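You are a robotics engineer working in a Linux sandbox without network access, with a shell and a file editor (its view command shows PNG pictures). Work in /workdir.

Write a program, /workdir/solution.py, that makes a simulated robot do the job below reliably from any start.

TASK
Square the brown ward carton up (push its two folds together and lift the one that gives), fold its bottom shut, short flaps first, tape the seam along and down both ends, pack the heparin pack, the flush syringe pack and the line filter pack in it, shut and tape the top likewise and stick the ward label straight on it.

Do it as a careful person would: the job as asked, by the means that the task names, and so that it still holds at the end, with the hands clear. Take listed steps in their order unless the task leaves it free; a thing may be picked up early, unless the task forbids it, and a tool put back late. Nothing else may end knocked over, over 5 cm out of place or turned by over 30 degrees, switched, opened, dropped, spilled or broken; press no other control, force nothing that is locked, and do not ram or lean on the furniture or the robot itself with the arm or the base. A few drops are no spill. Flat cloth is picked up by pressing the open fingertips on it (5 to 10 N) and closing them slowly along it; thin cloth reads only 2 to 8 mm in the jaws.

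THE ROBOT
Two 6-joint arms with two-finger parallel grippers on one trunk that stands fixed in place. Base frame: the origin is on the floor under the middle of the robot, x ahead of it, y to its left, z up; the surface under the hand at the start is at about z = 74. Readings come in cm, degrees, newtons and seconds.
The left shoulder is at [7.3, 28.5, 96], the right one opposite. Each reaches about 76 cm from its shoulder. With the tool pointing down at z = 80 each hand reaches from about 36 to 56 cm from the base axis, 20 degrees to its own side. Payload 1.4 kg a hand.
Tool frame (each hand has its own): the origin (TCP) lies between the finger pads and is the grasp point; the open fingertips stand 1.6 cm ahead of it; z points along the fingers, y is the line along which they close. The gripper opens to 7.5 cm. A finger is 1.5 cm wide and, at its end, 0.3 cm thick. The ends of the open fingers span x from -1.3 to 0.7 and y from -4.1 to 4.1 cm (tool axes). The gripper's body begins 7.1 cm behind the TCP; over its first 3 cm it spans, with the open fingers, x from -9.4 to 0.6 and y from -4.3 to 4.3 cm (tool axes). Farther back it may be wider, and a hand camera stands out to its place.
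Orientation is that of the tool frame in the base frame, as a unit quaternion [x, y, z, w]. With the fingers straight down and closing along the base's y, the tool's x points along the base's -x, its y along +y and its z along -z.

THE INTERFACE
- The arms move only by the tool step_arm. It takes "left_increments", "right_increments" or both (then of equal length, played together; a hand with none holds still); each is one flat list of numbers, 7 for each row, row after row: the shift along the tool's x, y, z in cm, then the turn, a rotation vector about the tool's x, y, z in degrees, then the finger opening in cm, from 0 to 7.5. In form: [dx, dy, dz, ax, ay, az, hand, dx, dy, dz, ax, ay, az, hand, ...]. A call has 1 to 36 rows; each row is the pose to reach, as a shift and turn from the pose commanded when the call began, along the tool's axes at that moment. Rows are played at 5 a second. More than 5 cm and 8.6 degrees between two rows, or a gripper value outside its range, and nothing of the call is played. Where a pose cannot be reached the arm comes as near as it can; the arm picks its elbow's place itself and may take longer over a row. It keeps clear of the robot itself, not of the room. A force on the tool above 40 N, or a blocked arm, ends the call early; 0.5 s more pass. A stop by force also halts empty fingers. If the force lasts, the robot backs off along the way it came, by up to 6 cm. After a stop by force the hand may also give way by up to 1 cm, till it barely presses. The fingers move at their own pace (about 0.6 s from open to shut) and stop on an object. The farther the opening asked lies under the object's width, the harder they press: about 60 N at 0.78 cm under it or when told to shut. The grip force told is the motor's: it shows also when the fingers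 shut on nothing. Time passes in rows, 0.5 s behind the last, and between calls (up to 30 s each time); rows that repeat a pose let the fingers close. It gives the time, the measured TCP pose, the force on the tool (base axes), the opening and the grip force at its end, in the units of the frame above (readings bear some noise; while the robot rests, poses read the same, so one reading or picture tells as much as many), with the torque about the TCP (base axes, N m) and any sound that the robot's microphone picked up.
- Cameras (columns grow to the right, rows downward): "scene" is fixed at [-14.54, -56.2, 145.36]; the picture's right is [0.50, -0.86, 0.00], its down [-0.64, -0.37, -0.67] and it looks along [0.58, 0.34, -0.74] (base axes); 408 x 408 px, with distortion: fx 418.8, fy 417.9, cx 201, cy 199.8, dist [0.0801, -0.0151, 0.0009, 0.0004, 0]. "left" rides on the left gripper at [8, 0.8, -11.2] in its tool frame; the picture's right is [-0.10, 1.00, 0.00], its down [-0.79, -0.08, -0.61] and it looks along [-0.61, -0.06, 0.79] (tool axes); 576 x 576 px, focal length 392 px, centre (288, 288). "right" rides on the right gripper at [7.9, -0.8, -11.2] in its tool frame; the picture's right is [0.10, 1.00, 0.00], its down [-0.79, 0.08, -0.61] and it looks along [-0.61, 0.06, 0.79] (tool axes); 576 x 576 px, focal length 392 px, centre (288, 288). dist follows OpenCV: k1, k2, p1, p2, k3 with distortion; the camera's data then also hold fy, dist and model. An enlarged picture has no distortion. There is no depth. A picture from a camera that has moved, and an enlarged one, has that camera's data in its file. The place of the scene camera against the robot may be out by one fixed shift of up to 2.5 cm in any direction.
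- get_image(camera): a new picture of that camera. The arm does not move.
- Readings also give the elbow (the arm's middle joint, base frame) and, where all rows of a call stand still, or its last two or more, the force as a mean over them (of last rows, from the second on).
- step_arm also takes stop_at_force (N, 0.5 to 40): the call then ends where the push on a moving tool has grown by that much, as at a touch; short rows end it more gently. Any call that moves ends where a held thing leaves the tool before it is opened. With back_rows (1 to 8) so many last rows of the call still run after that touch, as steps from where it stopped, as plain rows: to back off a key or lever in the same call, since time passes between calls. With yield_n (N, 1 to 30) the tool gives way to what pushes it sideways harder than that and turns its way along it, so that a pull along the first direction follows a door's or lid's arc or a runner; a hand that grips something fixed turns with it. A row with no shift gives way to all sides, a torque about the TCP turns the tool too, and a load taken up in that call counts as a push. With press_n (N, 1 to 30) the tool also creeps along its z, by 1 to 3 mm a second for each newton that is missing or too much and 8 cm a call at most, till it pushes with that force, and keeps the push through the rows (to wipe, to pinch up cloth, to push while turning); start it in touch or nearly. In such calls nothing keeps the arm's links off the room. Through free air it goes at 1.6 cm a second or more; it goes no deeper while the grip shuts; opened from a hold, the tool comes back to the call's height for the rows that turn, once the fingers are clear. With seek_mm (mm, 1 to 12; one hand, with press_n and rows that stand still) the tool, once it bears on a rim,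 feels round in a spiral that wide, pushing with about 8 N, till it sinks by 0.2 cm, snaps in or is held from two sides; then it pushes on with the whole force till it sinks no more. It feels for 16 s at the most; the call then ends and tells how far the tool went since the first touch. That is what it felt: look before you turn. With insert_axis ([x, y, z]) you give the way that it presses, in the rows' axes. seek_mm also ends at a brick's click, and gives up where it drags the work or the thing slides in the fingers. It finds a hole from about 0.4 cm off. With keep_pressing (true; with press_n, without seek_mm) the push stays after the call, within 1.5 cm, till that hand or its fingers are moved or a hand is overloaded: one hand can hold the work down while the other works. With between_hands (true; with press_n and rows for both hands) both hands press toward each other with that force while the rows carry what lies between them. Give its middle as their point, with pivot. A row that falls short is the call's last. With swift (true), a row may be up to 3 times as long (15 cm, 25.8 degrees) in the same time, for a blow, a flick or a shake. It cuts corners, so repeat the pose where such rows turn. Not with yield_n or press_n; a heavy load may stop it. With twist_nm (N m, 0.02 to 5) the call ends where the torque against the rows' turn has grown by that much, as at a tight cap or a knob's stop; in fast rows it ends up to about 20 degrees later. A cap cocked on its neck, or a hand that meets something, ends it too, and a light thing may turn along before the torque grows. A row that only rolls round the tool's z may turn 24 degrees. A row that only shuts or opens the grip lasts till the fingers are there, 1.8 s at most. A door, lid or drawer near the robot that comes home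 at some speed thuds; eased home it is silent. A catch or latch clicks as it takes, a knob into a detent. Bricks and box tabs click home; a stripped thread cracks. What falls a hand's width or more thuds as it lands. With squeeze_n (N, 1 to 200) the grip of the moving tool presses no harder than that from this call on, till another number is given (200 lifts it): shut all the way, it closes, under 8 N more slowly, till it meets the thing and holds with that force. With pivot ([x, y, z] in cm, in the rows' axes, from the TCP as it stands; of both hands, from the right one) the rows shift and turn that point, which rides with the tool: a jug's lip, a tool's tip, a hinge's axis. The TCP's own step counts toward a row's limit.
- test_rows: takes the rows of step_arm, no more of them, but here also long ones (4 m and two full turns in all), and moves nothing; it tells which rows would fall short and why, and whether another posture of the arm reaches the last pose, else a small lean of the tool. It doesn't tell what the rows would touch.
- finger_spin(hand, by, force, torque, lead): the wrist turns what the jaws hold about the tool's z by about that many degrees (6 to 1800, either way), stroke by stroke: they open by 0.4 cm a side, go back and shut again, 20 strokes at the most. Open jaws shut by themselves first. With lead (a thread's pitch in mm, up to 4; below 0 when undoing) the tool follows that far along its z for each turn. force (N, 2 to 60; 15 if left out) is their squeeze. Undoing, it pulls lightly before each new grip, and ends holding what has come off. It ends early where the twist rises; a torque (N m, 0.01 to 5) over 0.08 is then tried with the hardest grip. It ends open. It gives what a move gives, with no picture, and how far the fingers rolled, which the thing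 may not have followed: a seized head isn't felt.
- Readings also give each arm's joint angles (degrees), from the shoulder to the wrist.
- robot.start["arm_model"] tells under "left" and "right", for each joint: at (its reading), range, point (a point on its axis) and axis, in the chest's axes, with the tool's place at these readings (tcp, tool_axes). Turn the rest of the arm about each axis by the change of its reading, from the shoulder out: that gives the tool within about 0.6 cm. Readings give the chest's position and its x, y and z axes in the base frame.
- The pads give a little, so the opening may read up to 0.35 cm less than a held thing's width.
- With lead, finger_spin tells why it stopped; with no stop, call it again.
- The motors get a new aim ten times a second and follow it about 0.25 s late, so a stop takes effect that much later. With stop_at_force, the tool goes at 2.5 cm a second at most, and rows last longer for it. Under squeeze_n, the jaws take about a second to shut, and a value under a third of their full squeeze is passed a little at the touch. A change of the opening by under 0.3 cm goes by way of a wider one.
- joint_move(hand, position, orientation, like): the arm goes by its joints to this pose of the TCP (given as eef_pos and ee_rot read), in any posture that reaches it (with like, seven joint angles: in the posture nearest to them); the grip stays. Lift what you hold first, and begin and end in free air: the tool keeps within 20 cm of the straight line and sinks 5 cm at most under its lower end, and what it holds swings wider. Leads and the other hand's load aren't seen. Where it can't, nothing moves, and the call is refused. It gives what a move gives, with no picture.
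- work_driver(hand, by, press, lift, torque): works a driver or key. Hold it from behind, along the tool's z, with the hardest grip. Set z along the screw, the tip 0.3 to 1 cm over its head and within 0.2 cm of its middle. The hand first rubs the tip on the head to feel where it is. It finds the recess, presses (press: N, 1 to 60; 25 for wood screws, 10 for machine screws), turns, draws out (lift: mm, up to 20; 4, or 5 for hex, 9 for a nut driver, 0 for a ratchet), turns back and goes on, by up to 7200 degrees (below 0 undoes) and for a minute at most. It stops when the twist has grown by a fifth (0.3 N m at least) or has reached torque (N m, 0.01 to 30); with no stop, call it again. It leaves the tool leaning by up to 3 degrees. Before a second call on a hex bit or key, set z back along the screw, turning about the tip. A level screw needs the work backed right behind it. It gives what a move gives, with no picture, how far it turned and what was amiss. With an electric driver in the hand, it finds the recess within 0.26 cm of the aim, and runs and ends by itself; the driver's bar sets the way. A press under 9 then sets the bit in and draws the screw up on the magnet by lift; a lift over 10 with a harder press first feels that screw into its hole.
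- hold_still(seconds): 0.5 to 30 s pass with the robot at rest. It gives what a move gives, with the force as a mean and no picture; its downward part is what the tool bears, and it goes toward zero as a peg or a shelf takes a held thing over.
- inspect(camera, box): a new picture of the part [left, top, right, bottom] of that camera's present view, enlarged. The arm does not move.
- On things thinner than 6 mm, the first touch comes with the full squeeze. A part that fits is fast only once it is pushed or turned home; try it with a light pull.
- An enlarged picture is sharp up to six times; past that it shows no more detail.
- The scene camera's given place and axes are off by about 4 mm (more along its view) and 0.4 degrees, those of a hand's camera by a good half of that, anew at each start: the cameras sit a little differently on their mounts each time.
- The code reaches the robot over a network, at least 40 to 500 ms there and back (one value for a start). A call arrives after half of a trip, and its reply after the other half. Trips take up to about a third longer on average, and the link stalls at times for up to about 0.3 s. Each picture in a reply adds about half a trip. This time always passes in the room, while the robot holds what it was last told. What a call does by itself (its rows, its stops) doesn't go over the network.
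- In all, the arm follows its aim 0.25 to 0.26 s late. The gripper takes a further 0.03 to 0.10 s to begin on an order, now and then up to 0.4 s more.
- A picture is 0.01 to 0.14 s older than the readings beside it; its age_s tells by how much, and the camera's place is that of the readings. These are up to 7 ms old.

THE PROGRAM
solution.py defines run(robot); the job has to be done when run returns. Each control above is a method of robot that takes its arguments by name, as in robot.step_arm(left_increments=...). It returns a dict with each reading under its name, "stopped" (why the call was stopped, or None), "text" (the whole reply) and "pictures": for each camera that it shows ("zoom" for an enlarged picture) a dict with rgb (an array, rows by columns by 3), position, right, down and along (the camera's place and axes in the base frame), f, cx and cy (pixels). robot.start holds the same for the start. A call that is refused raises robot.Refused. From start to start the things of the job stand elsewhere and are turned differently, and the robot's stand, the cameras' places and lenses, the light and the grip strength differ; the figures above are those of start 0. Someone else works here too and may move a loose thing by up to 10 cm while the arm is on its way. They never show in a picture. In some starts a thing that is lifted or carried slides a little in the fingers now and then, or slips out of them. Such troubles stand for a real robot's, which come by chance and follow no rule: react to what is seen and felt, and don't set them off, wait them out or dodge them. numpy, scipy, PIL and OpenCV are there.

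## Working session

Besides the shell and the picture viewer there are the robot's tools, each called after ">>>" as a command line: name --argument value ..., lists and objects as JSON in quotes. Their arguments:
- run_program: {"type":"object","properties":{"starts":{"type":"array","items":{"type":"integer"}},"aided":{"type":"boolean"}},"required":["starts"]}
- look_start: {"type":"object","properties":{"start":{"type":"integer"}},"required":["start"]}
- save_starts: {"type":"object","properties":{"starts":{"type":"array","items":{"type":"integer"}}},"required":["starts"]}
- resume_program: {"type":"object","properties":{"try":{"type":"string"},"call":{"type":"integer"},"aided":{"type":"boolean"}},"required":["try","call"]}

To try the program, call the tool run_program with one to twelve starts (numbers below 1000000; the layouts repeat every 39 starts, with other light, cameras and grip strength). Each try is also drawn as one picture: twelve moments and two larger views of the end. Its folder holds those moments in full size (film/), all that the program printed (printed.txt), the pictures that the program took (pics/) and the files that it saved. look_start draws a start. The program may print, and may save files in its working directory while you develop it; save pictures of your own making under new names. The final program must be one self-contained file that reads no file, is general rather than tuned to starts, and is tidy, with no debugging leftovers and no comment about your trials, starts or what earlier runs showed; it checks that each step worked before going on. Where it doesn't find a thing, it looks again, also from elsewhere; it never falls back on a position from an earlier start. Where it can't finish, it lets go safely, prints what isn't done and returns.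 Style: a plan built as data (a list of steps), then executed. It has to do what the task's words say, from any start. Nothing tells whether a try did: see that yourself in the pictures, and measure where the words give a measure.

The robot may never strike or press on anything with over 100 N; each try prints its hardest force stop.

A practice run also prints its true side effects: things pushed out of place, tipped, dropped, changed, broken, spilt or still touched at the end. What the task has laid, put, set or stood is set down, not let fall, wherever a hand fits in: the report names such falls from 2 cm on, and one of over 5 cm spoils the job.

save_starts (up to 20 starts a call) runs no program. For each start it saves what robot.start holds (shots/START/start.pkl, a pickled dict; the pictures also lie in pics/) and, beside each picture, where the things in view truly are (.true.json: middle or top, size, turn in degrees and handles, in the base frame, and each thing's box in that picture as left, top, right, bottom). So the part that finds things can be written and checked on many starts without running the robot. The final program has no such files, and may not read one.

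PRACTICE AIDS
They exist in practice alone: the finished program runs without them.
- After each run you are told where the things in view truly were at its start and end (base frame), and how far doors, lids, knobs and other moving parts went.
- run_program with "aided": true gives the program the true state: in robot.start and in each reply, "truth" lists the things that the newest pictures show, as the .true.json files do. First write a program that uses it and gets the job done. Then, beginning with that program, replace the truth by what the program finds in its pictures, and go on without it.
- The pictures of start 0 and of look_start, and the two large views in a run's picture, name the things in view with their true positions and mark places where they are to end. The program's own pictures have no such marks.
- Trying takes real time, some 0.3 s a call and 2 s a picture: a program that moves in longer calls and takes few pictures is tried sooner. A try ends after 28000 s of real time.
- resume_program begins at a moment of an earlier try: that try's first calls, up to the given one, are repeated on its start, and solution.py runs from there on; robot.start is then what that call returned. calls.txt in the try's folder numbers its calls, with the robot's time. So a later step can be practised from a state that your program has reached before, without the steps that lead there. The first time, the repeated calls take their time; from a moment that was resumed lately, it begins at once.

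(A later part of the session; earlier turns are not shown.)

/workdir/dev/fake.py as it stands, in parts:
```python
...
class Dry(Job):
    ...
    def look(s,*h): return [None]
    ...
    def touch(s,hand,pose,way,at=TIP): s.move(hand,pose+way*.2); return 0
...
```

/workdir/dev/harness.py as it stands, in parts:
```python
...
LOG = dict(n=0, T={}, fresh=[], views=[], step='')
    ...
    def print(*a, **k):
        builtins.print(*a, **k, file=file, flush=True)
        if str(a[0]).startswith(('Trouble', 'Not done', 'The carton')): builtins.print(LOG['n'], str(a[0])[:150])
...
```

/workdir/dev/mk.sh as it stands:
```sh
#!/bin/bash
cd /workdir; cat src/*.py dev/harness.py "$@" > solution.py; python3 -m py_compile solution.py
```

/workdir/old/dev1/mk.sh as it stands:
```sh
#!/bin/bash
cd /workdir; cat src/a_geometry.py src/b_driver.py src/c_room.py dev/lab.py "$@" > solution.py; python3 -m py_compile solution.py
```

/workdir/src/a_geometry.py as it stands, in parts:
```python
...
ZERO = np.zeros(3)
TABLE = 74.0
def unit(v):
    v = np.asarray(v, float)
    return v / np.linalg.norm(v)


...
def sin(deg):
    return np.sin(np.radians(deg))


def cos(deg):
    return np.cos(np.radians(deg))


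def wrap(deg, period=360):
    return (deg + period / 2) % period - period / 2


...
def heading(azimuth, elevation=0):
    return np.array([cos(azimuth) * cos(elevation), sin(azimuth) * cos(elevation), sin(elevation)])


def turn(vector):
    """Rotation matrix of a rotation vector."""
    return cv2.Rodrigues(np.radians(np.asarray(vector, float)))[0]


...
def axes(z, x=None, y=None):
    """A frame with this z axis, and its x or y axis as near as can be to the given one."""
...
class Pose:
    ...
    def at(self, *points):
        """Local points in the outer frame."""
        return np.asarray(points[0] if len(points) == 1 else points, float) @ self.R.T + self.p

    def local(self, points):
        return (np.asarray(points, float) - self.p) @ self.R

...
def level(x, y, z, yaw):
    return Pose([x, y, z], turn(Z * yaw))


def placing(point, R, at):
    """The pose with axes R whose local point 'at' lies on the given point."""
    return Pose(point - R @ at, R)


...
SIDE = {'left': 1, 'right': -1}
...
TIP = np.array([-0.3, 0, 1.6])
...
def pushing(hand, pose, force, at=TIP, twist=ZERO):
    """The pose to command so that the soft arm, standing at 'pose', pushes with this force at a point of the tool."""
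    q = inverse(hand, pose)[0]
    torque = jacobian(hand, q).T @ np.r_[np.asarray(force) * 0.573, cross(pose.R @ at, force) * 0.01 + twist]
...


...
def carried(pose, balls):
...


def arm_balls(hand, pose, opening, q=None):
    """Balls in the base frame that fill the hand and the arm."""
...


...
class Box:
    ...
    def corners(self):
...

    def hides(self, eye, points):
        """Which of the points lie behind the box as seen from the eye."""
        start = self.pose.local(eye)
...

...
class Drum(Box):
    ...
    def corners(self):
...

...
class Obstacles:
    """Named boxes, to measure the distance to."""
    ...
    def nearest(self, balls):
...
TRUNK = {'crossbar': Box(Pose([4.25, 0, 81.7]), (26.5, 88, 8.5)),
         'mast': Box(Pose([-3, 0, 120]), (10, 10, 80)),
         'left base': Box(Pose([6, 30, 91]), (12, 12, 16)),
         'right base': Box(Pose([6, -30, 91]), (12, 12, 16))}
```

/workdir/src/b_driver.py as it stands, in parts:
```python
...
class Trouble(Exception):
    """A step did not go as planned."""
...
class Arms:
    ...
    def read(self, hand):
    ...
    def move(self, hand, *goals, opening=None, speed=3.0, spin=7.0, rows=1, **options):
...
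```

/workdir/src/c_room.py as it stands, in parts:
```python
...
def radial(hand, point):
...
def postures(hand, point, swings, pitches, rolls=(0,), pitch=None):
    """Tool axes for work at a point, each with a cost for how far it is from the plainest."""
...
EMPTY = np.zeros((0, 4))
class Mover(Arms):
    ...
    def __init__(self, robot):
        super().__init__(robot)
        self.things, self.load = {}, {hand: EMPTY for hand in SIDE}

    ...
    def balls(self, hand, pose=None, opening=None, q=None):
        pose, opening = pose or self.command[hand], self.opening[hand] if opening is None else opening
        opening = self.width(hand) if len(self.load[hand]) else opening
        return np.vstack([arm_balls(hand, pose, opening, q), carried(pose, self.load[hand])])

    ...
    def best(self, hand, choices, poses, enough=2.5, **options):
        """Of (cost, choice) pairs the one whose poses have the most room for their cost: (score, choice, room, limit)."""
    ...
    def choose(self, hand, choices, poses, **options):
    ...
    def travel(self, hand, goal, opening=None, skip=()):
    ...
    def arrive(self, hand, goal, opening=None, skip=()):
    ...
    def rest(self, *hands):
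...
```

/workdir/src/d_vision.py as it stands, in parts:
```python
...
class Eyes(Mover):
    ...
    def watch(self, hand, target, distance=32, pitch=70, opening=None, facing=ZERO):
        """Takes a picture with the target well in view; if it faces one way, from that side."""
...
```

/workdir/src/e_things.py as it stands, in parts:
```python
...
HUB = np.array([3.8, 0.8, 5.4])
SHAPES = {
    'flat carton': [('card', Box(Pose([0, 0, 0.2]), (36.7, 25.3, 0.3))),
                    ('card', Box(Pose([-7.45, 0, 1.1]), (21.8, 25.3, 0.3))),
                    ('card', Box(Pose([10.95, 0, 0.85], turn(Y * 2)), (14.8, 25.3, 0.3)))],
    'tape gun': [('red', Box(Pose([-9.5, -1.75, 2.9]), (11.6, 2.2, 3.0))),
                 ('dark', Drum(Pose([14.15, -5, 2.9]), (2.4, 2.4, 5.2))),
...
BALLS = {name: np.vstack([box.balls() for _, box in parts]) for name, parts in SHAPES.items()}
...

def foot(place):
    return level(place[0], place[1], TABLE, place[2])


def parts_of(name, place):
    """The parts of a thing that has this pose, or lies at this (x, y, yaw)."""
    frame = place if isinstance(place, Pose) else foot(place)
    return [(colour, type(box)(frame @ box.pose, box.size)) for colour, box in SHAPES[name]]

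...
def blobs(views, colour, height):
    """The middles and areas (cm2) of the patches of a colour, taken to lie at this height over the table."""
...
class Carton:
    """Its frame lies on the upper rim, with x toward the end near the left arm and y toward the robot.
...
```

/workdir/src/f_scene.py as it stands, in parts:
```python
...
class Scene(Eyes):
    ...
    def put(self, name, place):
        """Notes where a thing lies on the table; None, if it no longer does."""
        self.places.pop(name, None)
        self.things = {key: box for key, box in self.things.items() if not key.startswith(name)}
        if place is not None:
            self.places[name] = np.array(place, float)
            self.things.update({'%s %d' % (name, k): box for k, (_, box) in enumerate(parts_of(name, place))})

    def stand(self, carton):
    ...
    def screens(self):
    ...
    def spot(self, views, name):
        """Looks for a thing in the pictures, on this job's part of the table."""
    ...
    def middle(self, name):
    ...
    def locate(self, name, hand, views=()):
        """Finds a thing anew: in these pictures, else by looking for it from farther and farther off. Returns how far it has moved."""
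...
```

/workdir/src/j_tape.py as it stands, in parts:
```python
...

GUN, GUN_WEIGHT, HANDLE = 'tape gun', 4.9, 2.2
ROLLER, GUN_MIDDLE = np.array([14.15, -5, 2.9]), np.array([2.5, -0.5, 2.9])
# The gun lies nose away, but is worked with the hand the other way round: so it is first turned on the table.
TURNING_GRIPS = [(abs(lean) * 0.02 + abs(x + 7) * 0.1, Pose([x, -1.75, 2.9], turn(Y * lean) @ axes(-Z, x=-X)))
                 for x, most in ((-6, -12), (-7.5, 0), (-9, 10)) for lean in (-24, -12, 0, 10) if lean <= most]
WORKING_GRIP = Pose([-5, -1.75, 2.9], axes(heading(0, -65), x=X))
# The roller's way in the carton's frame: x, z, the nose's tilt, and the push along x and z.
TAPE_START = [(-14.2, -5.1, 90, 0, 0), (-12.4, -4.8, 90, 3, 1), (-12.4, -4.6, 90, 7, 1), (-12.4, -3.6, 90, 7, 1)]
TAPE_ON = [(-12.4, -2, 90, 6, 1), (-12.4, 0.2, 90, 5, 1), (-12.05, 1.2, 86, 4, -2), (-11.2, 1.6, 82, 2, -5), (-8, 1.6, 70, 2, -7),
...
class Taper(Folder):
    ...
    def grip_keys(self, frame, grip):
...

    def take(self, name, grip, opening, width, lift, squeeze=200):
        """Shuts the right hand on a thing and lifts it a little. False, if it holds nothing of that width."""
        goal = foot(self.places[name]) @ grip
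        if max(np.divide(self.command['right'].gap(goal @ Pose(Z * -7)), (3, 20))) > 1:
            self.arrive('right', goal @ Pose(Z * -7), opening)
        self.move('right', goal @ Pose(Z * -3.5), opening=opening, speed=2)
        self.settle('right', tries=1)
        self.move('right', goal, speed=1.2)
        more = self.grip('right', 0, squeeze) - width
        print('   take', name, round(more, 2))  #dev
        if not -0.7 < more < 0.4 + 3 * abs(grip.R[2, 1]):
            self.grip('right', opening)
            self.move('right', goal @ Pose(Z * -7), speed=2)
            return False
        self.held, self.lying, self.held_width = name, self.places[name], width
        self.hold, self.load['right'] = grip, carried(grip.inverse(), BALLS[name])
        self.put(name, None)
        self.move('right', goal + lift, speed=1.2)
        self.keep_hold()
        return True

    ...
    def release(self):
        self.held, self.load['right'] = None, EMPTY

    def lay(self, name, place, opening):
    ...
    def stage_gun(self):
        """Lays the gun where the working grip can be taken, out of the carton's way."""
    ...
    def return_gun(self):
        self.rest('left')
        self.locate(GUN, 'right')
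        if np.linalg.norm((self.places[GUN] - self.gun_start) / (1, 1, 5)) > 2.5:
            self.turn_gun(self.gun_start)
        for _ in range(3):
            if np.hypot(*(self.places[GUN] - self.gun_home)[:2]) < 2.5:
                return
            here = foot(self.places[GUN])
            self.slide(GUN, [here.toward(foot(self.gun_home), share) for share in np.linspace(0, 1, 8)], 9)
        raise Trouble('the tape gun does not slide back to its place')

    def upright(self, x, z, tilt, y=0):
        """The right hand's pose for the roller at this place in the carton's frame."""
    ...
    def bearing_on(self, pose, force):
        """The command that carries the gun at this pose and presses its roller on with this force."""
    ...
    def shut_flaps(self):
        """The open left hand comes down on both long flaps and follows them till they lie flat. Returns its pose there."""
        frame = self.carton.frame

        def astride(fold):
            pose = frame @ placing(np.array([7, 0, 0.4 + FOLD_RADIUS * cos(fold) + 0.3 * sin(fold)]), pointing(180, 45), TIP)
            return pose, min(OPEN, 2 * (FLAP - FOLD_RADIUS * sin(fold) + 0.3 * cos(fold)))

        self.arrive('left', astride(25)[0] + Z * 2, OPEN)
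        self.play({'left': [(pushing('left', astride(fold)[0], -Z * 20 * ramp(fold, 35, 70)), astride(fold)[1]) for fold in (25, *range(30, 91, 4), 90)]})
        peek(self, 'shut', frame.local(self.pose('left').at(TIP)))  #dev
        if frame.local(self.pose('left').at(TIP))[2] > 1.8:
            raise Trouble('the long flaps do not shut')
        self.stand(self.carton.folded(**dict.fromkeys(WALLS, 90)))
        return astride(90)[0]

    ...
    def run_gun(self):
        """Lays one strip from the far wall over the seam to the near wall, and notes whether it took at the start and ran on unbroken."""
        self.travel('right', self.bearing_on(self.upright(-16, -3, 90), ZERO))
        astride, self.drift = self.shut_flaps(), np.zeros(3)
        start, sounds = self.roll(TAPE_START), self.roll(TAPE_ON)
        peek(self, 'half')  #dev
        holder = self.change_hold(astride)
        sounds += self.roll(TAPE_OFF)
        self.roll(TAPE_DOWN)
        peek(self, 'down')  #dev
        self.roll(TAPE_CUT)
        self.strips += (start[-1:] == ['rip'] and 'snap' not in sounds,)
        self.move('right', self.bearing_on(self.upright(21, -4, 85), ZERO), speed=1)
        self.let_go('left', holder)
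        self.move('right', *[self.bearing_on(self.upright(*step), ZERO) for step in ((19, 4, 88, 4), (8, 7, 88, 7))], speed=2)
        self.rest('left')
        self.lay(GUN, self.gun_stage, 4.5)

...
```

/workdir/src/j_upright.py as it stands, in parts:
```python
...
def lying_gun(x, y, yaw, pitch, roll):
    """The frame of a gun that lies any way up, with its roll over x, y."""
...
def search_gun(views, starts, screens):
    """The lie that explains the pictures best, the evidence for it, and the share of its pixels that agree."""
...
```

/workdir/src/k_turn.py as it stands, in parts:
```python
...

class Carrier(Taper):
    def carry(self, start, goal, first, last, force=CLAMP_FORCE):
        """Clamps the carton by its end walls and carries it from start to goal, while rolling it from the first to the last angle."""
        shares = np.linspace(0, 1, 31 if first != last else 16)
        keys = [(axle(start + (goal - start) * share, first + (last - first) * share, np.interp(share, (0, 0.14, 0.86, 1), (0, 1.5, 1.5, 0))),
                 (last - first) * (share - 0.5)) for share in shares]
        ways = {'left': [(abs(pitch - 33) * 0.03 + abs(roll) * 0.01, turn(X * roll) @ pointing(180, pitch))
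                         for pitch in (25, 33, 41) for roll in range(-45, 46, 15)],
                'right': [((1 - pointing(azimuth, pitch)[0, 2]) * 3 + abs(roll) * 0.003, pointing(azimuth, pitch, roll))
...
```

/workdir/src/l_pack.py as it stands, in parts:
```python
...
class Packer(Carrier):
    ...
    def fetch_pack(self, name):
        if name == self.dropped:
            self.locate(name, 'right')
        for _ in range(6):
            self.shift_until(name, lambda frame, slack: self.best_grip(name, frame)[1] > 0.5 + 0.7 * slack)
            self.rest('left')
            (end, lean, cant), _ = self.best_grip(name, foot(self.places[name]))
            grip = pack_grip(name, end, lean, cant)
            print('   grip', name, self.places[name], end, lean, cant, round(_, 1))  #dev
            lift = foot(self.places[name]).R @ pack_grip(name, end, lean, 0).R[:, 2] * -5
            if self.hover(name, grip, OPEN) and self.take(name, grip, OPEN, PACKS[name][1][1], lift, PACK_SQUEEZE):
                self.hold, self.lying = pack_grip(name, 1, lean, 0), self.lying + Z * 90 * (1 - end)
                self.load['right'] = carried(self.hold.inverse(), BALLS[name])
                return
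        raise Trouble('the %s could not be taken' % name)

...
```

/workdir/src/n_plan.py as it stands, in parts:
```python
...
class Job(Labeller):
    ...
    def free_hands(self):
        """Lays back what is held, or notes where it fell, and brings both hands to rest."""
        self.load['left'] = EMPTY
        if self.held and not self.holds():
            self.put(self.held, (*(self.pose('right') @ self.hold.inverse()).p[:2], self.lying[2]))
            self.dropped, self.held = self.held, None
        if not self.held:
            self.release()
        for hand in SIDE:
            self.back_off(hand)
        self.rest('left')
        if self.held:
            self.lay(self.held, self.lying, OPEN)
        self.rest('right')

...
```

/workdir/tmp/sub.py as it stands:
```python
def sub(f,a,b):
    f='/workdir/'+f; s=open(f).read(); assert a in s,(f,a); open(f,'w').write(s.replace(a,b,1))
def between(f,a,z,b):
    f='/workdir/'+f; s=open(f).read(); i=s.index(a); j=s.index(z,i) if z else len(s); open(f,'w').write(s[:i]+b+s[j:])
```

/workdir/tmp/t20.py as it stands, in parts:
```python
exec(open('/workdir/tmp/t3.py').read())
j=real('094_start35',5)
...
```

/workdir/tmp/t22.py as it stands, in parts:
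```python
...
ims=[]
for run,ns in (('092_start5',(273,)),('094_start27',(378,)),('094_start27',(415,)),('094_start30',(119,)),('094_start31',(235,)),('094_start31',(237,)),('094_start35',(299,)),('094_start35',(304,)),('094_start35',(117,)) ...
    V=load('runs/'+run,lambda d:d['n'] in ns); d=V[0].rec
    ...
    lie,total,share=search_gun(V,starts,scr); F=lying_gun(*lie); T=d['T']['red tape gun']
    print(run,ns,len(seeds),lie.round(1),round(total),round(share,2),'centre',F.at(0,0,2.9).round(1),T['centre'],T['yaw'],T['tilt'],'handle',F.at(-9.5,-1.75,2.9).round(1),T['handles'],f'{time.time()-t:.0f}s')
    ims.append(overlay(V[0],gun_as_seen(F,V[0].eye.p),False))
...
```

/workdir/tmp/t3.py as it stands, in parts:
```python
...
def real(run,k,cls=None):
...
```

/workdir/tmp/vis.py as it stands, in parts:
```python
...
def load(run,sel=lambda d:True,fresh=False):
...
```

View /workdir/tmp/m.png

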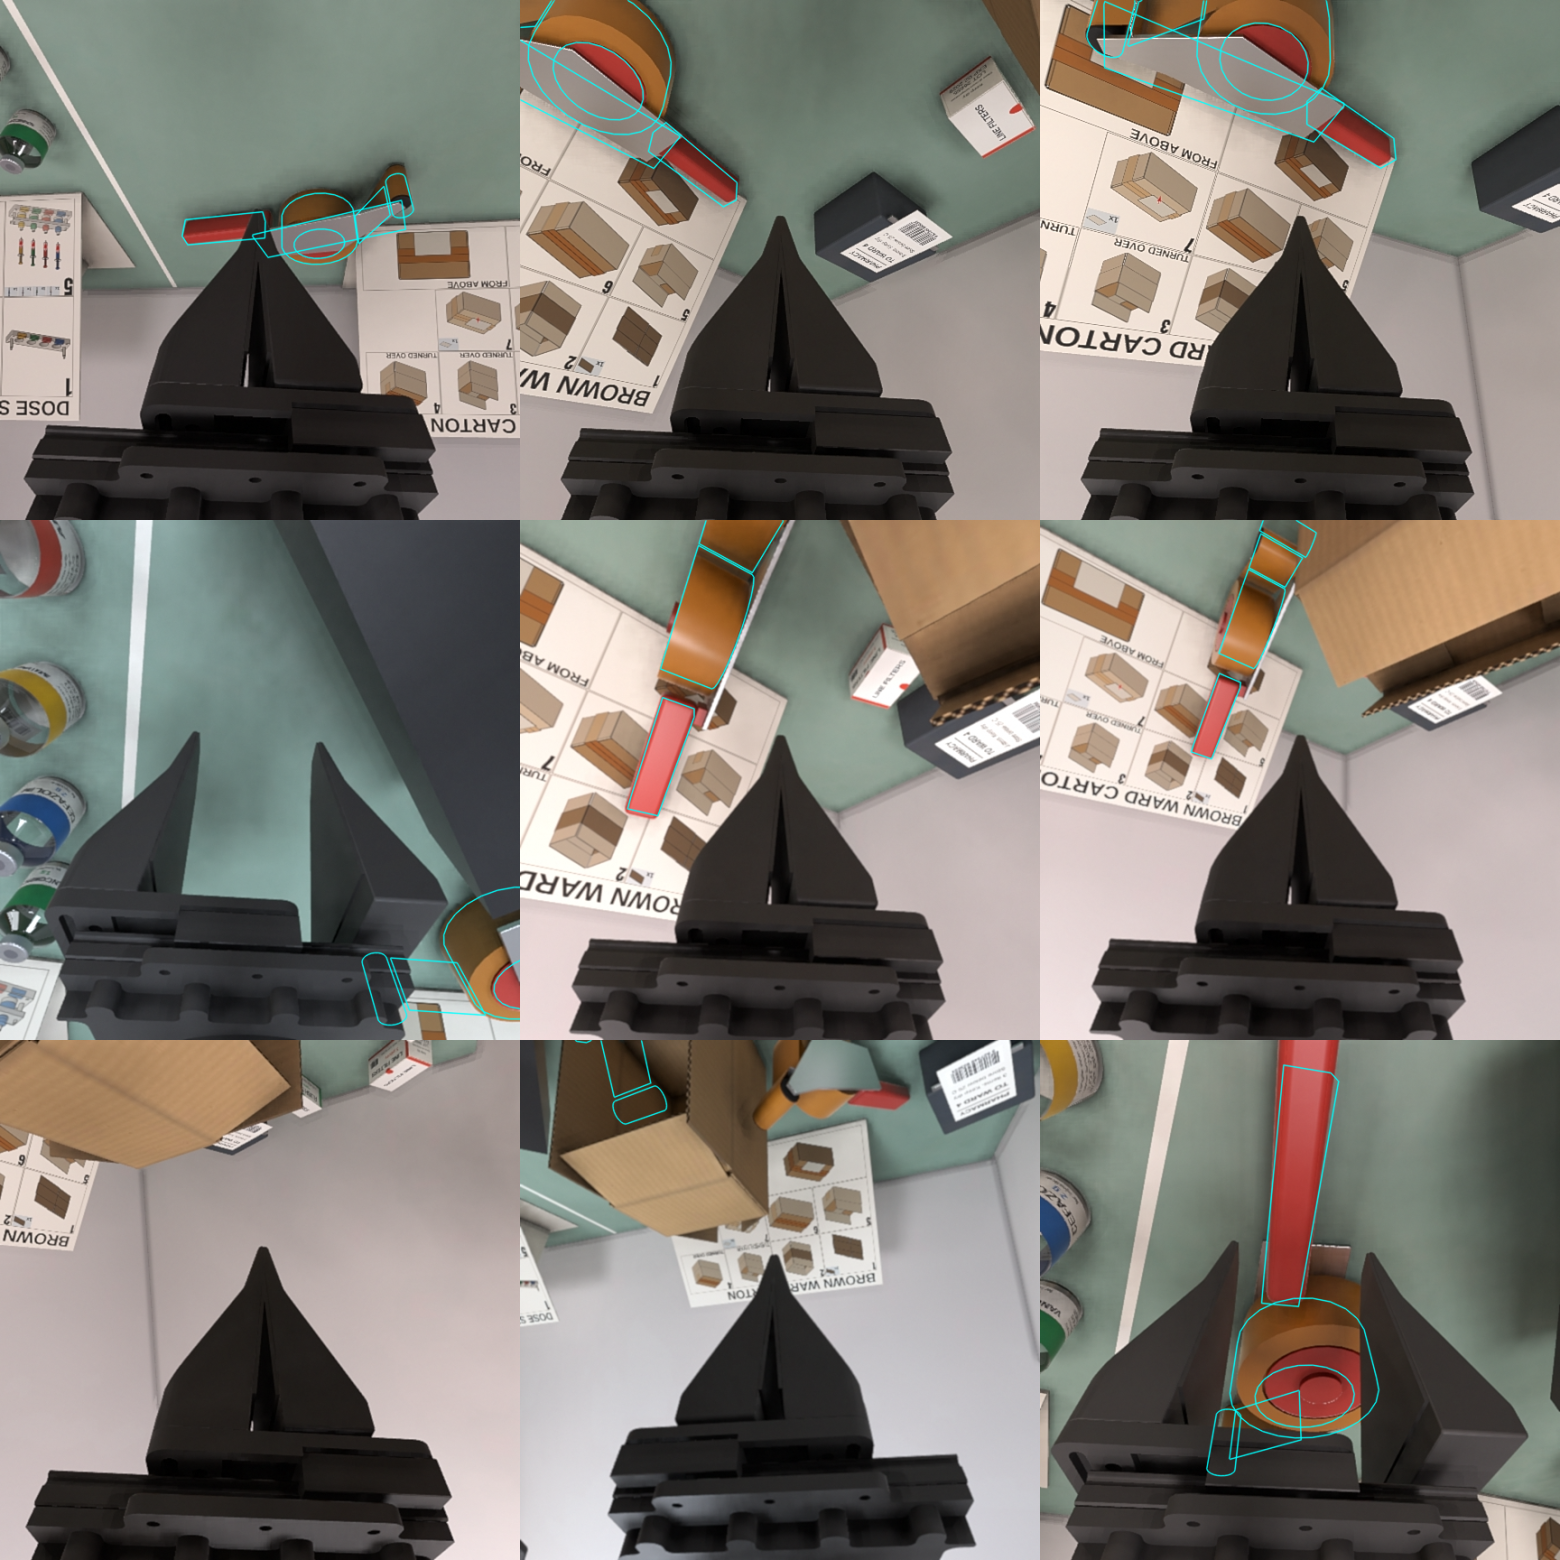

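```bash
cd /workdir && cat >> src/j_upright.py <<'E'


class Retriever(Taper):
    def find_fallen_gun(self):
        """Looks for the gun round about where it fell, and then straight at it. Returns how it lies."""
        carton = self.carton.frame if self.carton else foot(self.places['flat carton'])
        sights = [('right', self.middle(GUN)), ('right', carton.at(-22, 10, -12)), ('right', foot(self.gun_home).at(15, 0, 0)),
                  ('left', carton.at(0, -18, -12)), ('right', carton.at(-20, -10, -12)), ('left', carton.at(18, 0, -12))]
        self.put(GUN, None)
        for hand, target in sights:
            views = []
            for distance, pitch in ((50, 65), (42, 70), (32, 55)):
                try:
                    views = views[-1:] + self.watch(hand, target, distance, pitch)
                except Trouble:
                    break
                seeds = [spot for spot, area in blobs(views[-1:], 'tape', 4)
                         if area > 6 and not any(box.hides(views[-1].eye.p, spot[None])[0] for box in self.screens())]
                if not seeds:
                    break
                starts = [(*seed[:2], yaw, 0, roll) for seed in seeds[:3] for yaw in range(0, 360, 30) for roll in range(0, 360, 90)]
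                lie, total, share = search_gun(views, starts, self.screens())
                print('   fallen', hand, lie.round(1), round(total), round(share, 2), LOG['T'].get('red tape gun'))  #dev
                target = lying_gun(*lie).at(0, 0, 2.9)
                if distance < 40 and total > 300 and share > 0.65:
                    self.put(GUN, lying_gun(*lie))
                    self.rest('left')
                    return lie
            self.rest(hand)
        self.put(GUN, self.gun_home)
        raise Trouble('the tape gun is nowhere to be seen')

    def quarter_turn(self, lie):
        """A grip on the handle, and the frame in which to let go so that the gun settles a quarter turn nearer its plate."""
        frame, roll = lying_gun(*lie), wrap(90 * round(lie[4] / 90))
        down, release = turn(X * -roll) @ -Z, {-180: -100, -90: -35, 90: 35}[roll]
        grips = [Pose([x, -1.75, 2.9], axes(down * cos(lean) + X * sin(lean), x=X * s))
                 for x in (-7, -9.5) for lean in (0, 15, -15, 30, -30, 45, -45) for s in (1, -1)]
        gauge, fixed = self.gauge('right', 6, (GUN, 'table', 'arm')), Obstacles({**self.things, **TRUNK}, (GUN,))
        ends = [(np.hypot(x, y) * 0.03 + abs(yaw) * 0.005, lying_gun(*foot(self.gun_home).at(x, y, 0)[:2], self.gun_home[2] + yaw, 0, release))
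                for x, y, yaw in product(range(6, 43, 6), range(-6, 19, 6), range(-180, 180, 20))]
        ends = [(cost, end) for cost, end in ends if fixed.nearest(carried(end, BALLS[GUN]))[0] > 4]
        for grip in grips:
            if gauge(self.grip_keys(frame, grip), 0.3)[0] > 0.3:
                _, end, room, _ = self.best('right', ends, lambda end: self.grip_keys(end, grip), opening=6, skip=(GUN, 'arm'))
                if room > 0.6:
                    return grip, end
        return None

    def drag_gun(self, lie):
        """Draws the gun into the open under a fingertip."""
        frame, fixed = lying_gun(*lie), Obstacles(self.things, (GUN,))
        top = np.r_[lie[:2], max(box.corners()[:, 2].max() for colour, box in parts_of(GUN, frame)[3:])]
        ways = [heading(radial('right', top) + 180 + angle) for angle in (0, 25, -25, 50, -50, 75, -75)]
        way = max(ways, key=lambda way: min(3, *(fixed.nearest(carried(frame + way * far, BALLS[GUN]))[0] + 3 - far / 4 for far in (6, 12))))
        R = self.choose('right', postures('right', top, (-30, -15, 0, 15, 30), (48, 54, 66, 80)),
                        lambda R: [placing(top + way * far + Z, R, TIP) for far in (0, 12)], opening=0, skip=(GUN,))
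        pose = placing(top, R, TIP)
        self.arrive('right', pose + Z * 2.5, 0)
        pose -= Z * (self.touch('right', pose + Z * 1.2, -Z) - 1.2)
        self.move('right', *[pushing('right', pose + way * far, (way * 0.35 - Z) * 9) for far in (0, 12)], speed=1.2, rows=2)
        self.move('right', pose + way * 12 + Z * 5, speed=1.5)

    def retrieve_gun(self):
        """Finds a gun that has fallen, and gets it to lie on its plate again."""
        for _ in range(7):
            lie = self.find_fallen_gun()
            if abs(wrap(lie[4])) < 45:
                self.put(GUN, self.places[GUN])
                return self.locate(GUN, 'right', self.look('right'))
            way = self.quarter_turn(lie)
            print('   quarter', way and (way[0].p, way[0].R[:, 2], way[1].p, way[1].yaw))  #dev
            if not way:
                self.drag_gun(lie)
                continue
            self.arrive('right', self.grip_keys(lying_gun(*lie), way[0])[1], 6)
            frame = lying_gun(*search_gun(self.look('right'), [lie], self.screens())[0])
            if self.take(GUN, way[0], 6, HANDLE, Z * 6, frame=frame):
                self.lay(GUN, way[1], 6)
        raise Trouble('the tape gun could not be laid on its plate')
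E
cat > tmp/e1.py <<'E'
from sub import *
sub('src/e_things.py',"""def foot(place):
    return level(place[0], place[1], TABLE, place[2])


def parts_of(name, place):
    \"\"\"The parts of a thing that has this pose, or lies at this (x, y, yaw).\"\"\"
    frame = place if isinstance(place, Pose) else foot(place)
    return [(colour, type(box)(frame @ box.pose, box.size)) for colour, box in SHAPES[name]]""",
"""def foot(place):
    \"\"\"The frame of a thing that lies at this (x, y, yaw), or has this pose.\"\"\"
    return place if isinstance(place, Pose) else level(place[0], place[1], TABLE, place[2])


def parts_of(name, place):
    frame = foot(place)
    return [(colour, type(box)(frame @ box.pose, box.size)) for colour, box in SHAPES[name]]""")
sub('src/f_scene.py',"self.places[name] = np.array(place, float)","self.places[name] = np.array((*place.p[:2], place.yaw) if isinstance(place, Pose) else place, float)")
f='src/j_tape.py'
sub(f,"lift, squeeze=200):","lift, squeeze=200, frame=None):")
sub(f,"        goal = foot(self.places[name]) @ grip\n","        frame = frame or foot(self.places[name])\n        goal = frame @ grip\n")
sub(f,"name, self.places[name], width","name, frame, width")
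sub('src/l_pack.py',"self.lying + Z * 90 * (1 - end)","self.lying @ level(0, 0, 0, 90 * (1 - end))")
sub('src/n_plan.py',"self.lying[2]))","self.lying.yaw))")
sub('src/n_plan.py',"self.locate(GUN, 'right')\n                    self.dropped","self.retrieve_gun()\n                    self.dropped")
sub('src/k_turn.py',"class Carrier(Taper)","class Carrier(Retriever)")
sub(f,"""TURNING_GRIPS = [(abs(lean) * 0.02 + abs(x + 7) * 0.1, Pose([x, -1.75, 2.9], turn(Y * lean) @ axes(-Z, x=-X)))
                 for x, most in ((-6, -12), (-7.5, 0), (-9, 10)) for lean in (-24, -12, 0, 10) if lean <= most]""",
"""TURNING_GRIPS = [(abs(lean) * 0.02 + abs(x + 7) * 0.1 + (s > 0), Pose([x, -1.75, 2.9], turn(Y * lean) @ axes(-Z, x=X * s)))
                 for x, most in ((-6, -12), (-7.5, 0), (-9, 10)) for lean in (-24, -12, 0, 10) for s in (-1, 1) if lean <= most]""")
sub(f,"        self.travel('right', self.bearing_on(self.upright(-16, -3, 90), ZERO))\n",
"""        self.move('right', *[self.bearing_on(self.upright(*step), ZERO) for step in TAPE_APPROACH], speed=2, spin=5)
""")
sub(f,"# The roller's way","# The roller's way")
sub(f,"TAPE_START = [","TAPE_APPROACH = [(-11, 11, 76), (-16.5, 9, 86), (-16.5, 3, 90), (-16, -3, 90)]\nTAPE_START = [")
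sub(f,"if frame.local(self.pose('left').at(TIP))[2] > 1.8:","if abs(frame.local(self.pose('left').at(TIP))[2]) > 1.8:")
sub('src/c_room.py',"        return np.vstack([arm_balls(hand, pose, opening, q), carried(pose, self.load[hand])])",
"        return np.vstack([arm_balls(hand, pose, opening, q), carried(pose - Z * self.sag, self.load[hand])])")
sub('src/c_room.py',"self.things, self.load = {}, {hand: EMPTY for hand in SIDE}","self.things, self.load, self.sag = {}, {hand: EMPTY for hand in SIDE}, 0")
sub(f,"        self.put(name, None)\n        self.move('right', goal + lift","        self.sag = GUN_SAG * (name == GUN)\n        self.put(name, None)\n        self.move('right', goal + lift")
sub(f,"self.held, self.load['right'] = None, EMPTY","self.held, self.load['right'], self.sag = None, EMPTY, 0")
sub(f,"GUN, GUN_WEIGHT, HANDLE = 'tape gun', 4.9, 2.2","GUN, GUN_WEIGHT, GUN_SAG, HANDLE = 'tape gun', 4.9, 2.0, 2.2")
E
PYTHONPATH=tmp python3 tmp/e1.py; sed -n 44,60p src/l_pack.py; cat dev/fake.py; dev/mk.sh dev/r1.py
cat > tmp/t23.py <<'E'
exec(open('/workdir/tmp/t3.py').read())
for run,lie in (('094_start27',[54.8,-53.8,211,-3,180]),('094_start27',[44,-52,211,-3,180]),('094_start31',[54.9,-48,144,32,270]),('092_start5',[43.8,-66.7,57,-3,180]),('094_start30',[35.7,-41,-3,-3,180]),('094_start35',[45.8,-21,171,-21,270])):
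    j=real(run,5 if '30' not in run else 2); j.robot.floor=2.2
    if '35' in run: j.stand(None)
    if j.carton: j.stand(Carton([*j.site,*j.carton.values[3:]],j.carton.height))
    j.look=lambda *a:[]; j.touch=lambda *a:1.2
    j.rest('left','right')
    for k in range(4):
        lie=np.array(lie,float); j.put(GUN,lying_gun(*lie)); t=time.time()
        way=j.quarter_turn(lie); print(run,lie.round(),j.gun_home.round(),way and (way[0].p,way[0].R[:,2].round(2),way[0].R[:,0].round(1),way[1].p.round(),round(way[1].yaw)),f'{time.time()-t:.0f}s')
        try:
            if not way:
                j.drag_gun(lie); p=j.pose('right').at(TIP); lie[:2]=p[:2]; continue
            j.take(GUN,way[0],6,HANDLE,Z*6,frame=lying_gun(*lie)) or print('width')
            j.lay(GUN,way[1],6)
        except Trouble as e: print('   TROUBLE',e); break
        hub=way[1].at(HUB-Z*2.5)
        if abs(wrap(lie[4]))<135:
            j.put(GUN,j.places[GUN]); j.locate=lambda *a:0
            try: j.stage_gun(); print('  staged',j.gun_stage.round())
            except Trouble as e: print('   TROUBLE stage',e)
            break
        lie=[*hub[:2],way[1].yaw,-21,270]
    print('   ',j.robot.msgs)
E
OMP_NUM_THREADS=1 python3 tmp/t23.py 2>&1 | cut -c1-260
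```

```text
            self.shift_until(name, lambda frame, slack: self.best_grip(name, frame)[1] > 0.5 + 0.7 * slack)
            self.rest('left')
            (end, lean, cant), _ = self.best_grip(name, foot(self.places[name]))
            grip = pack_grip(name, end, lean, cant)
            print('   grip', name, self.places[name], end, lean, cant, round(_, 1))  #dev
            lift = foot(self.places[name]).R @ pack_grip(name, end, lean, 0).R[:, 2] * -5
            if self.hover(name, grip, OPEN) and self.take(name, grip, OPEN, PACKS[name][1][1], lift, PACK_SQUEEZE):
                self.hold, self.lying = pack_grip(name, 1, lean, 0), self.lying @ level(0, 0, 0, 90 * (1 - end))
                self.load['right'] = carried(self.hold.inverse(), BALLS[name])
                return
        raise Trouble('the %s could not be taken' % name)

    def way_in(self, name):
        keys, end = BERTHS[name]
        keys = [self.carton.frame @ Pose([x * end, y, z], turn(X * -cant) @ turn(Z * (90 * (1 - end) + yaw)) @ turn(Y * lean) @ axes(-Z, x=X))
                for x, y, z, lean, cant, yaw in keys]
        return keys[:1] + [one.toward(two, (k + 1) / count) for one, two, count in zip(keys, keys[1:], (7, 3, 7)) for k in range(count)]
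def FULL(T): return all(k in T for k in ('left wall','back wall','red tape gun','carton leaflet'))
Fake.test_rows=lambda s,**k:(setattr(s,'tests',getattr(s,'tests',0)+1),{'text':''})[1]
class Dry(Job):
    def survey(s):
        T=s.truth; a=np.array(T['left wall']['centre']); k=np.array(T['back wall']['centre'])
        s.put('flat carton',[*((a*15+k*22)/37)[:2],bearing(a-k)])
        for n in list(SHAPES)[1:]: t=T[{'tape gun':'red tape gun'}.get(n,n)]; s.put(n,[*t['centre'][:2],t['yaw']])
        D=s.desk=object.__new__(Desk); lf=T['carton leaflet']; D.yaw=-45 if lf['yaw']+90<-20 else 0; D.frame=level(0,0,TABLE,D.yaw)
        c=D.frame.local(s.middle('flat carton')); D.front,D.back,D.left=c[0]-20,c[0]+52,max(D.frame.local(s.middle(n))[1] for n in s.places)+11
        D.boxes={'left wall':Box(D.frame@Pose([0,D.left+21,50]),(400,40,100)),'back wall':Box(D.frame@Pose([D.back+21,0,50]),(40,400,100)),
                 'leaflet':Box(level(*lf['centre'][:2],TABLE,lf['yaw']+90)@Pose(X*-9.65,turn(Y*20))@Pose([8,0,10]),(16,43,37))}
        D.border=D.frame.local(carried(foot(s.places['tape gun']),BALLS['tape gun'])[:,:3])[:,1].min()-7
        s.things.update({**D.boxes,'other work':Box(D.frame@Pose([60,D.border-30,0]),(200,60,18))})
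        s.rest('right','left'); s.gun_home=s.places[GUN]
    def look(s,*h): return [None]
    def locate(s,name,hand,views=()):
        if not views: s.watch(hand,s.middle(name),34)
        return 0
    def refine(s,*a): return True
    def swing_flap(s,*g,**o): s.move('left',*g,**o)
    def find_carton(s,*a,**k):
        for h in SIDE: s.watch(h,s.carton.frame.at(0,0,-1),44,55)
    def touch(s,hand,pose,way,at=TIP): s.move(hand,pose+way*.2); return 0
    def grip(s,hand,opening,squeeze=200):
        Job.grip(s,hand,opening,squeeze); f=traceback.extract_stack()[-2].name
        w=sys._getframe(1).f_locals.get('width')
        if f=='take' and not opening: s.robot.floor=w; s.reading['right_gripper_width']=w
        elif hand=='right': s.robot.floor=0
        return {'pinch_flap':.25,'twist':.3,'take':sys._getframe(1).f_locals.get('width')}.get(f,opening)
    def check_gun(s): s.watch('left', s.carton.frame.at(0, 0, 7), 42, 35); return True
    def roll(s,way):
        for x,z,t,*f in way: s.move('right',s.upright(x,z,t),speed=1,spin=5)
        return ['rip']
    def tape_lies(s):
        s.find_carton(); s.watch('left', s.carton.frame.at(9, 0, -2), 28, facing=s.carton.frame.R[:, 0]); return True
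    def carton_stays(s): s.watch('left', s.carton.frame.at(0, 0, -1), 44, 55); return True
    def lies_packed(s,*a,**k): return True
    def holds(s,*a): return True
    def see_label(s,hand,goal,tilt=0): s.watch(hand,s.carton.frame.at(goal.p),30,60); return goal
    def nudge_flap(s,*a): Job.nudge_flap(s,*a); return True
INK=dict(table=(112,135,118),card=(170,125,80),tape=(190,120,40),red=(185,55,50),white=(215,208,200),dark=(35,38,42),pack=(215,208,200),green=(40,140,90),blue=(50,90,180))
def render(f,hand):
    s=SIDE[hand]; C=f.P[hand]@Pose([8,.8*s,-11.2],axes(unit([-.61,-.06*s,.79]),x=unit([-.10*s,1,0])))
    v=object.__new__(View); v.eye=C; v.focal=392.; v.centre=np.array([288.,288]); W=f.world; D=W.desk
    im=np.zeros((576,576,3),np.uint8); im[:]=(60,45,35)
    def draw(b,ink):
        o=v.outline(b.corners())
        if o is not None: cv2.fillConvexPoly(im,np.int32(np.clip(o,-2e4,2e4)*16),ink,cv2.LINE_AA,4)
    draw(Box(D.frame@Pose([(D.front+D.back)/2,D.left-80,-.05]),(D.back-D.front,160,.1)),INK['table'])
    for b in D.boxes.values(): draw(b,INK['white']) if b is not D.boxes['leaflet'] else draw(Box(b.pose@Pose([-8,0,4]),(.1,42,28)),INK['white'])
    J=f.job; places=J.places if J.desk and len(J.places)>=1 and 'other work' in J.things and LOG['step']!='survey' else W.places; parts=[]
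    for n,p in places.items():
        parts+=[(q,0) for q in parts_of(n,p)]
        if n in PACKS: z=PACKS[n][1]; parts.append(((PACKS[n][0],Box(foot(p)@Pose([0,1.5,z[2]]),(z[0],1.5,.02))),-6))
    if J.carton: parts+=[(q,0) for q in J.carton.parts()]
    if len(J.load['right'])>60: parts+=[(q,-30) for q in parts_of(GUN,f.P['right']@J.hold.inverse())]
    parts+=[(('dark',b),0) for b in TRUNK.values()]
    for k,((c,b),bias) in enumerate(sorted(parts,key=lambda q:-np.linalg.norm(q[0][1].pose.p-C.p)-q[1]+3*q[0][1].pose.p[2]*(q[0][0]!='card'))): draw(b,tuple(int(x*(1-.06*(k%3))) for x in INK[c]))
    return dict(rgb=im,position=C.p,right=C.R[:,0],down=C.R[:,1],along=C.R[:,2],f=392.,cx=288.,cy=288.)
if '-r' in sys.argv:
    sys.argv.remove('-r'); Truthful=Dry
    class Dry(Job):
        touch=Truthful.touch; swing_flap=Truthful.swing_flap; grip=Truthful.grip; nudge_flap=Truthful.nudge_flap; holds=Truthful.holds; roll=Truthful.roll
    def get_image(f,camera):
        if not hasattr(f,'world'):
            f.world=Truthful(f); f.world.truth=f.job.truth; f.world.rest=lambda *a:0; f.world.survey()
        r=f.other(); r['pictures']={camera:render(f,camera)}; return r
    Fake.get_image=get_image
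    _gi=get_image; SHOTS=[]
    def get_image(f,camera):
        r=_gi(f,camera); SHOTS.append(r['pictures'][camera]['rgb']); pickle.dump(SHOTS[-24:],open('tmp/shots.pkl','wb')); return r
    Fake.get_image=get_image
094_start27 [ 55. -54. 211.  -3. 180.] [ 20. -59. -48.] None 0s
094_start27 [ 47. -44. 211.  -3. 180.] [ 20. -59. -48.] (array([-7.  , -1.75,  2.9 ]), array([-0.71,  0.  ,  0.71]), array([0.7, 0. , 0.7]), array([ 29., -65.,  81.]), 132) 0s
   take tape gun -2.2
width
   TROUBLE no free way for the right hand (reach)
    []
094_start27 [ 44. -52. 211.  -3. 180.] [ 20. -59. -48.] (array([-7.  , -1.75,  2.9 ]), array([-0.71,  0.  ,  0.71]), array([0.7, 0. , 0.7]), array([ 29., -65.,  81.]), 132) 0s
   take tape gun -2.2
width
   TROUBLE no free way for the right hand (reach)
    []
094_start31 [ 55. -48. 144.  32. 270.] [  8. -59. -36.] None 0s
094_start31 [ 44. -44. 144.  32. 270.] [  8. -59. -36.] (array([-7.  , -1.75,  2.9 ]), array([ 0.,  1., -0.]), array([1., 0., 0.]), array([ 16., -60.,  77.]), -176) 0s
   take tape gun -2.2
width
Traceback (most recent call last):
  File "/workdir/tmp/t23.py", line 15, in <module>
    j.lay(GUN,way[1],6)
    ~~~~~^^^^^^^^^^^^^^
  File "<string>", line 1822, in lay
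AttributeError: 'Job' object has no attribute 'hold'. Did you mean: 'held'?
```

```bash
cd /workdir && python3 - <<'E'
s=open('tmp/t23.py').read()
s=s.replace("j.touch=lambda *a:1.2","j.touch=lambda *a:1.2; j.holds=lambda:True; j.grip=lambda h,o,q=0,j=j:(Job.grip(j,h,o),max(o,2.2))[1]")
open('tmp/t23.py','w').write(s)
E
OMP_NUM_THREADS=1 python3 tmp/t23.py 2>&1 | grep -v "take tape" | cut -c1-260 & OMP_NUM_THREADS=1 FROM=0 python3 dev/dry.py 30 35 27 2>&1 | cut -c1-600; wait
```

```text
094_start27 [ 55. -54. 211.  -3. 180.] [ 20. -59. -48.] None 0s
094_start27 [ 47. -44. 211.  -3. 180.] [ 20. -59. -48.] (array([-7.  , -1.75,  2.9 ]), array([-0.71,  0.  ,  0.71]), array([0.7, 0. , 0.7]), array([ 29., -65.,  81.]), 132) 0s
094_start27 [ 24. -64. 132. -21. 270.] [ 20. -59. -48.] (array([-7.  , -1.75,  2.9 ]), array([-0.5 ,  0.87, -0.  ]), array([ 0.9,  0.5, -0. ]), array([ 33., -60.,  77.]), -128) 0s
   stage [ 20. -59. -48.] [ 20. -59. -48.] [ 32. -59.  32.]
  staged [ 32. -59.  32.]
    ['lay:1825 r table -0.5', 'grip:415 r table -0.5', 'turn_gun:1857 r leaflet -0.5', 'lay:1825 r table -0.4', 'grip:415 r table -0.4']
094_start27 [ 44. -52. 211.  -3. 180.] [ 20. -59. -48.] (array([-7.  , -1.75,  2.9 ]), array([-0.71,  0.  ,  0.71]), array([0.7, 0. , 0.7]), array([ 29., -65.,  81.]), 132) 0s
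094_start27 [ 24. -64. 132. -21. 270.] [ 20. -59. -48.] (array([-7.  , -1.75,  2.9 ]), array([-0.5 ,  0.87, -0.  ]), array([ 0.9,  0.5, -0. ]), array([ 33., -60.,  77.]), -128) 0s
   stage [ 20. -59. -48.] [ 20. -59. -48.] [ 32. -59.  32.]
  staged [ 32. -59.  32.]
    ['lay:1825 r table -0.5', 'grip:415 r table -0.5', 'turn_gun:1857 r leaflet -0.5', 'lay:1825 r table -0.4', 'grip:415 r table -0.4']
094_start31 [ 55. -48. 144.  32. 270.] [  8. -59. -36.] None 0s
094_start31 [ 44. -44. 144.  32. 270.] [  8. -59. -36.] (array([-7.  , -1.75,  2.9 ]), array([ 0.,  1., -0.]), array([1., 0., 0.]), array([ 16., -60.,  77.]), -176) 0s
   stage [  8. -59. -36.] [  8. -59. -36.] [ 16. -59. -26.]
  staged [ 16. -59. -26.]
    ['lay:1825 r table -0.5', 'grip:415 r table -0.5']
092_start5 [ 44. -67.  57.  -3. 180.] [ 17. -63. -47.] (array([-7.  , -1.75,  2.9 ]), array([-0.26,  0.  ,  0.97]), array([-1. , -0. , -0.3]), array([ 32., -68.,  81.]), -107) 0s
   TROUBLE no free way for the right hand (leaflet)
    ['take:1807 r leaflet -1.5']
094_start30 [ 36. -41.  -3.  -3. 180.] [  9. -50. -39.] None 0s
094_start30 [ 24. -42.  -3.  -3. 180.] [  9. -50. -39.] None 0s
   TROUBLE no room for the right hand (crossbar)
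    []
094_start35 [ 46. -21. 171. -21. 270.] [  1. -55. -27.] (array([-7.  , -1.75,  2.9 ]), array([-0.5 ,  0.87, -0.  ]), array([ 0.9,  0.5, -0. ]), array([  8., -64.,  77.]), 133) 0s
   TROUBLE no free way for the right hand (reach)
    []
30 [ 39.5 -18.  124. ] 141 0 34s 2 TROUBLE 5 tape the long flaps do not shut ['run_gun:2005', 'shut_flaps:1963'] lay:1825 r table -0.7|grip:415 r table -0.7
35 [ 39.5 -22.5 124. ] 143 0 21s 2 TROUBLE 5 tape the long flaps do not shut ['run_gun:2005', 'shut_flaps:1963'] take:1807 r table -0.0|turn_gun:1857 r table -0.0|lay:1825 r table -0.7|grip:415 r table -0.7
27 [ 41. -24. 124.] 131 0 15s 0 TROUBLE 5 tape the long flaps do not shut ['run_gun:2005', 'shut_flaps:1963'] lay:1825 r table -0.7|grip:415 r table -0.7
```

```bash
cd /workdir && cat > tmp/e1.py <<'E'
from sub import *
f='src/j_upright.py'
sub(f,"""            if gauge(self.grip_keys(frame, grip), 0.3)[0] > 0.3:
                _, end, room, _ = self.best('right', ends, lambda end: self.grip_keys(end, grip), opening=6, skip=(GUN, 'arm'))
""","""            if gauge(self.grip_keys(frame, grip) + [frame @ grip + self.out_of(frame)], 0.3)[0] > 0.3:
                _, end, room, _ = self.best('right', ends, lambda end: self.grip_keys(end, grip) + [end @ grip + Z * 6], opening=6, skip=(GUN, 'arm'))
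""")
sub(f,"    def quarter_turn(self, lie):","""    def out_of(self, frame):
        return Z * 11 - heading(radial('right', frame.p)) * 3

    def quarter_turn(self, lie):""")
sub(f,"HANDLE, Z * 6, frame=frame)","HANDLE, self.out_of(frame), frame=frame)")
between(f,"        ways = [heading(radial('right', top) + 180","        R = self.choose(","""        middle = foot(self.gun_home).at(22, 6, 0)

        def worth(way):
            room = min(fixed.nearest(carried(frame + way * far, BALLS[GUN]))[0] + 3 - far / 4 for far in (6, 12))
            return min(room, 1) + 2 * bool(self.quarter_turn(lie + np.r_[way[:2] * 12, ZERO])) + way @ unit(middle - top)

        way = max(map(heading, range(0, 360, 30)), key=worth)
""")
sub('src/j_tape.py',"if abs(frame.local(self.pose('left').at(TIP))[2]) > 1.8:","if not -3.3 < frame.local(self.pose('left').at(TIP))[2] < 1.8:")
E
PYTHONPATH=tmp python3 tmp/e1.py; dev/mk.sh dev/r1.py; OMP_NUM_THREADS=1 python3 tmp/t23.py 2>&1 | grep -v "take tape" | cut -c1-260 & OMP_NUM_THREADS=1 FROM=0 python3 dev/dry.py 30 35  2>&1 | cut -c1-600; wait
```

```text
094_start27 [ 55. -54. 211.  -3. 180.] [ 20. -59. -48.] None 0s
094_start27 [ 43. -54. 211.  -3. 180.] [ 20. -59. -48.] (array([-7.  , -1.75,  2.9 ]), array([-0.5 ,  0.  ,  0.87]), array([-0.9, -0. , -0.5]), array([ 31., -60.,  81.]), -108) 0s
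094_start27 [  33.  -64. -108.  -21.  270.] [ 20. -59. -48.] (array([-7.  , -1.75,  2.9 ]), array([ 0.,  1., -0.]), array([1., 0., 0.]), array([ 27., -61.,  77.]), -168) 0s
   stage [ 20. -59. -48.] [ 20. -59. -48.] [ 28. -57.   2.]
  staged [ 28. -57.   2.]
    ['take:1794 r reach -0.1', 'take:1796 r reach -0.1', 'grip:415 r reach -0.1', 'take:1807 r reach -0.1', 'lay:1825 r table -0.0', 'grip:415 r table -0.0', 'hover:1785 r reach -0.1', 'settle:426 r reach -0.1', 'settle:426 r reach -0.1', 'take:1794 r reach -0
094_start27 [ 44. -52. 211.  -3. 180.] [ 20. -59. -48.] (array([-7.  , -1.75,  2.9 ]), array([-0.71,  0.  ,  0.71]), array([0.7, 0. , 0.7]), array([ 29., -65.,  81.]), 132) 0s
094_start27 [ 24. -64. 132. -21. 270.] [ 20. -59. -48.] (array([-7.  , -1.75,  2.9 ]), array([-0.5 ,  0.87, -0.  ]), array([ 0.9,  0.5, -0. ]), array([ 33., -60.,  77.]), -128) 0s
   stage [ 20. -59. -48.] [ 20. -59. -48.] [ 32. -59.  32.]
  staged [ 32. -59.  32.]
    ['lay:1825 r table -0.5', 'grip:415 r table -0.5', 'turn_gun:1857 r leaflet -0.5', 'lay:1825 r table -0.4', 'grip:415 r table -0.4']
094_start31 [ 55. -48. 144.  32. 270.] [  8. -59. -36.] None 0s
094_start31 [ 45. -42. 144.  32. 270.] [  8. -59. -36.] (array([-7.  , -1.75,  2.9 ]), array([ 0.26,  0.97, -0.  ]), array([ 1. , -0.3,  0. ]), array([ 16., -60.,  77.]), -176) 0s
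   stage [  8. -59. -36.] [  8. -59. -36.] [ 16. -59. -26.]
  staged [ 16. -59. -26.]
    ['lay:1825 r table -0.1', 'grip:415 r table -0.1', 'lay:1825 r table -0.5', 'grip:415 r table -0.5']
092_start5 [ 44. -67.  57.  -3. 180.] [ 17. -63. -47.] (array([-7.  , -1.75,  2.9 ]), array([-0.26,  0.  ,  0.97]), array([-1. , -0. , -0.3]), array([ 32., -68.,  81.]), -107) 0s
   TROUBLE no free way for the right hand (leaflet)
    ['take:1807 r leaflet -1.5']
094_start30 [ 36. -41.  -3.  -3. 180.] [  9. -50. -39.] None 0s
094_start30 [ 30. -51.  -3.  -3. 180.] [  9. -50. -39.] None 0s
094_start30 [ 19. -57.  -3.  -3. 180.] [  9. -50. -39.] None 1s
094_start30 [ 30. -51.  -3.  -3. 180.] [  9. -50. -39.] None 0s
    []
094_start35 [ 46. -21. 171. -21. 270.] [  1. -55. -27.] (array([-7.  , -1.75,  2.9 ]), array([-0.5 ,  0.87, -0.  ]), array([ 0.9,  0.5, -0. ]), array([  8., -64.,  77.]), 133) 0s
   TROUBLE no free way for the right hand (reach)
    []
30 [ 39.5 -18.  124. ] 141 0 35s 2 TROUBLE 5 tape the long flaps do not shut ['run_gun:2005', 'shut_flaps:1963'] lay:1825 r table -0.7|grip:415 r table -0.7
35 [ 39.5 -22.5 124. ] 143 0 27s 2 TROUBLE 5 tape the long flaps do not shut ['run_gun:2005', 'shut_flaps:1963'] take:1807 r table -0.0|turn_gun:1857 r table -0.0|lay:1825 r table -0.7|grip:415 r table -0.7
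```

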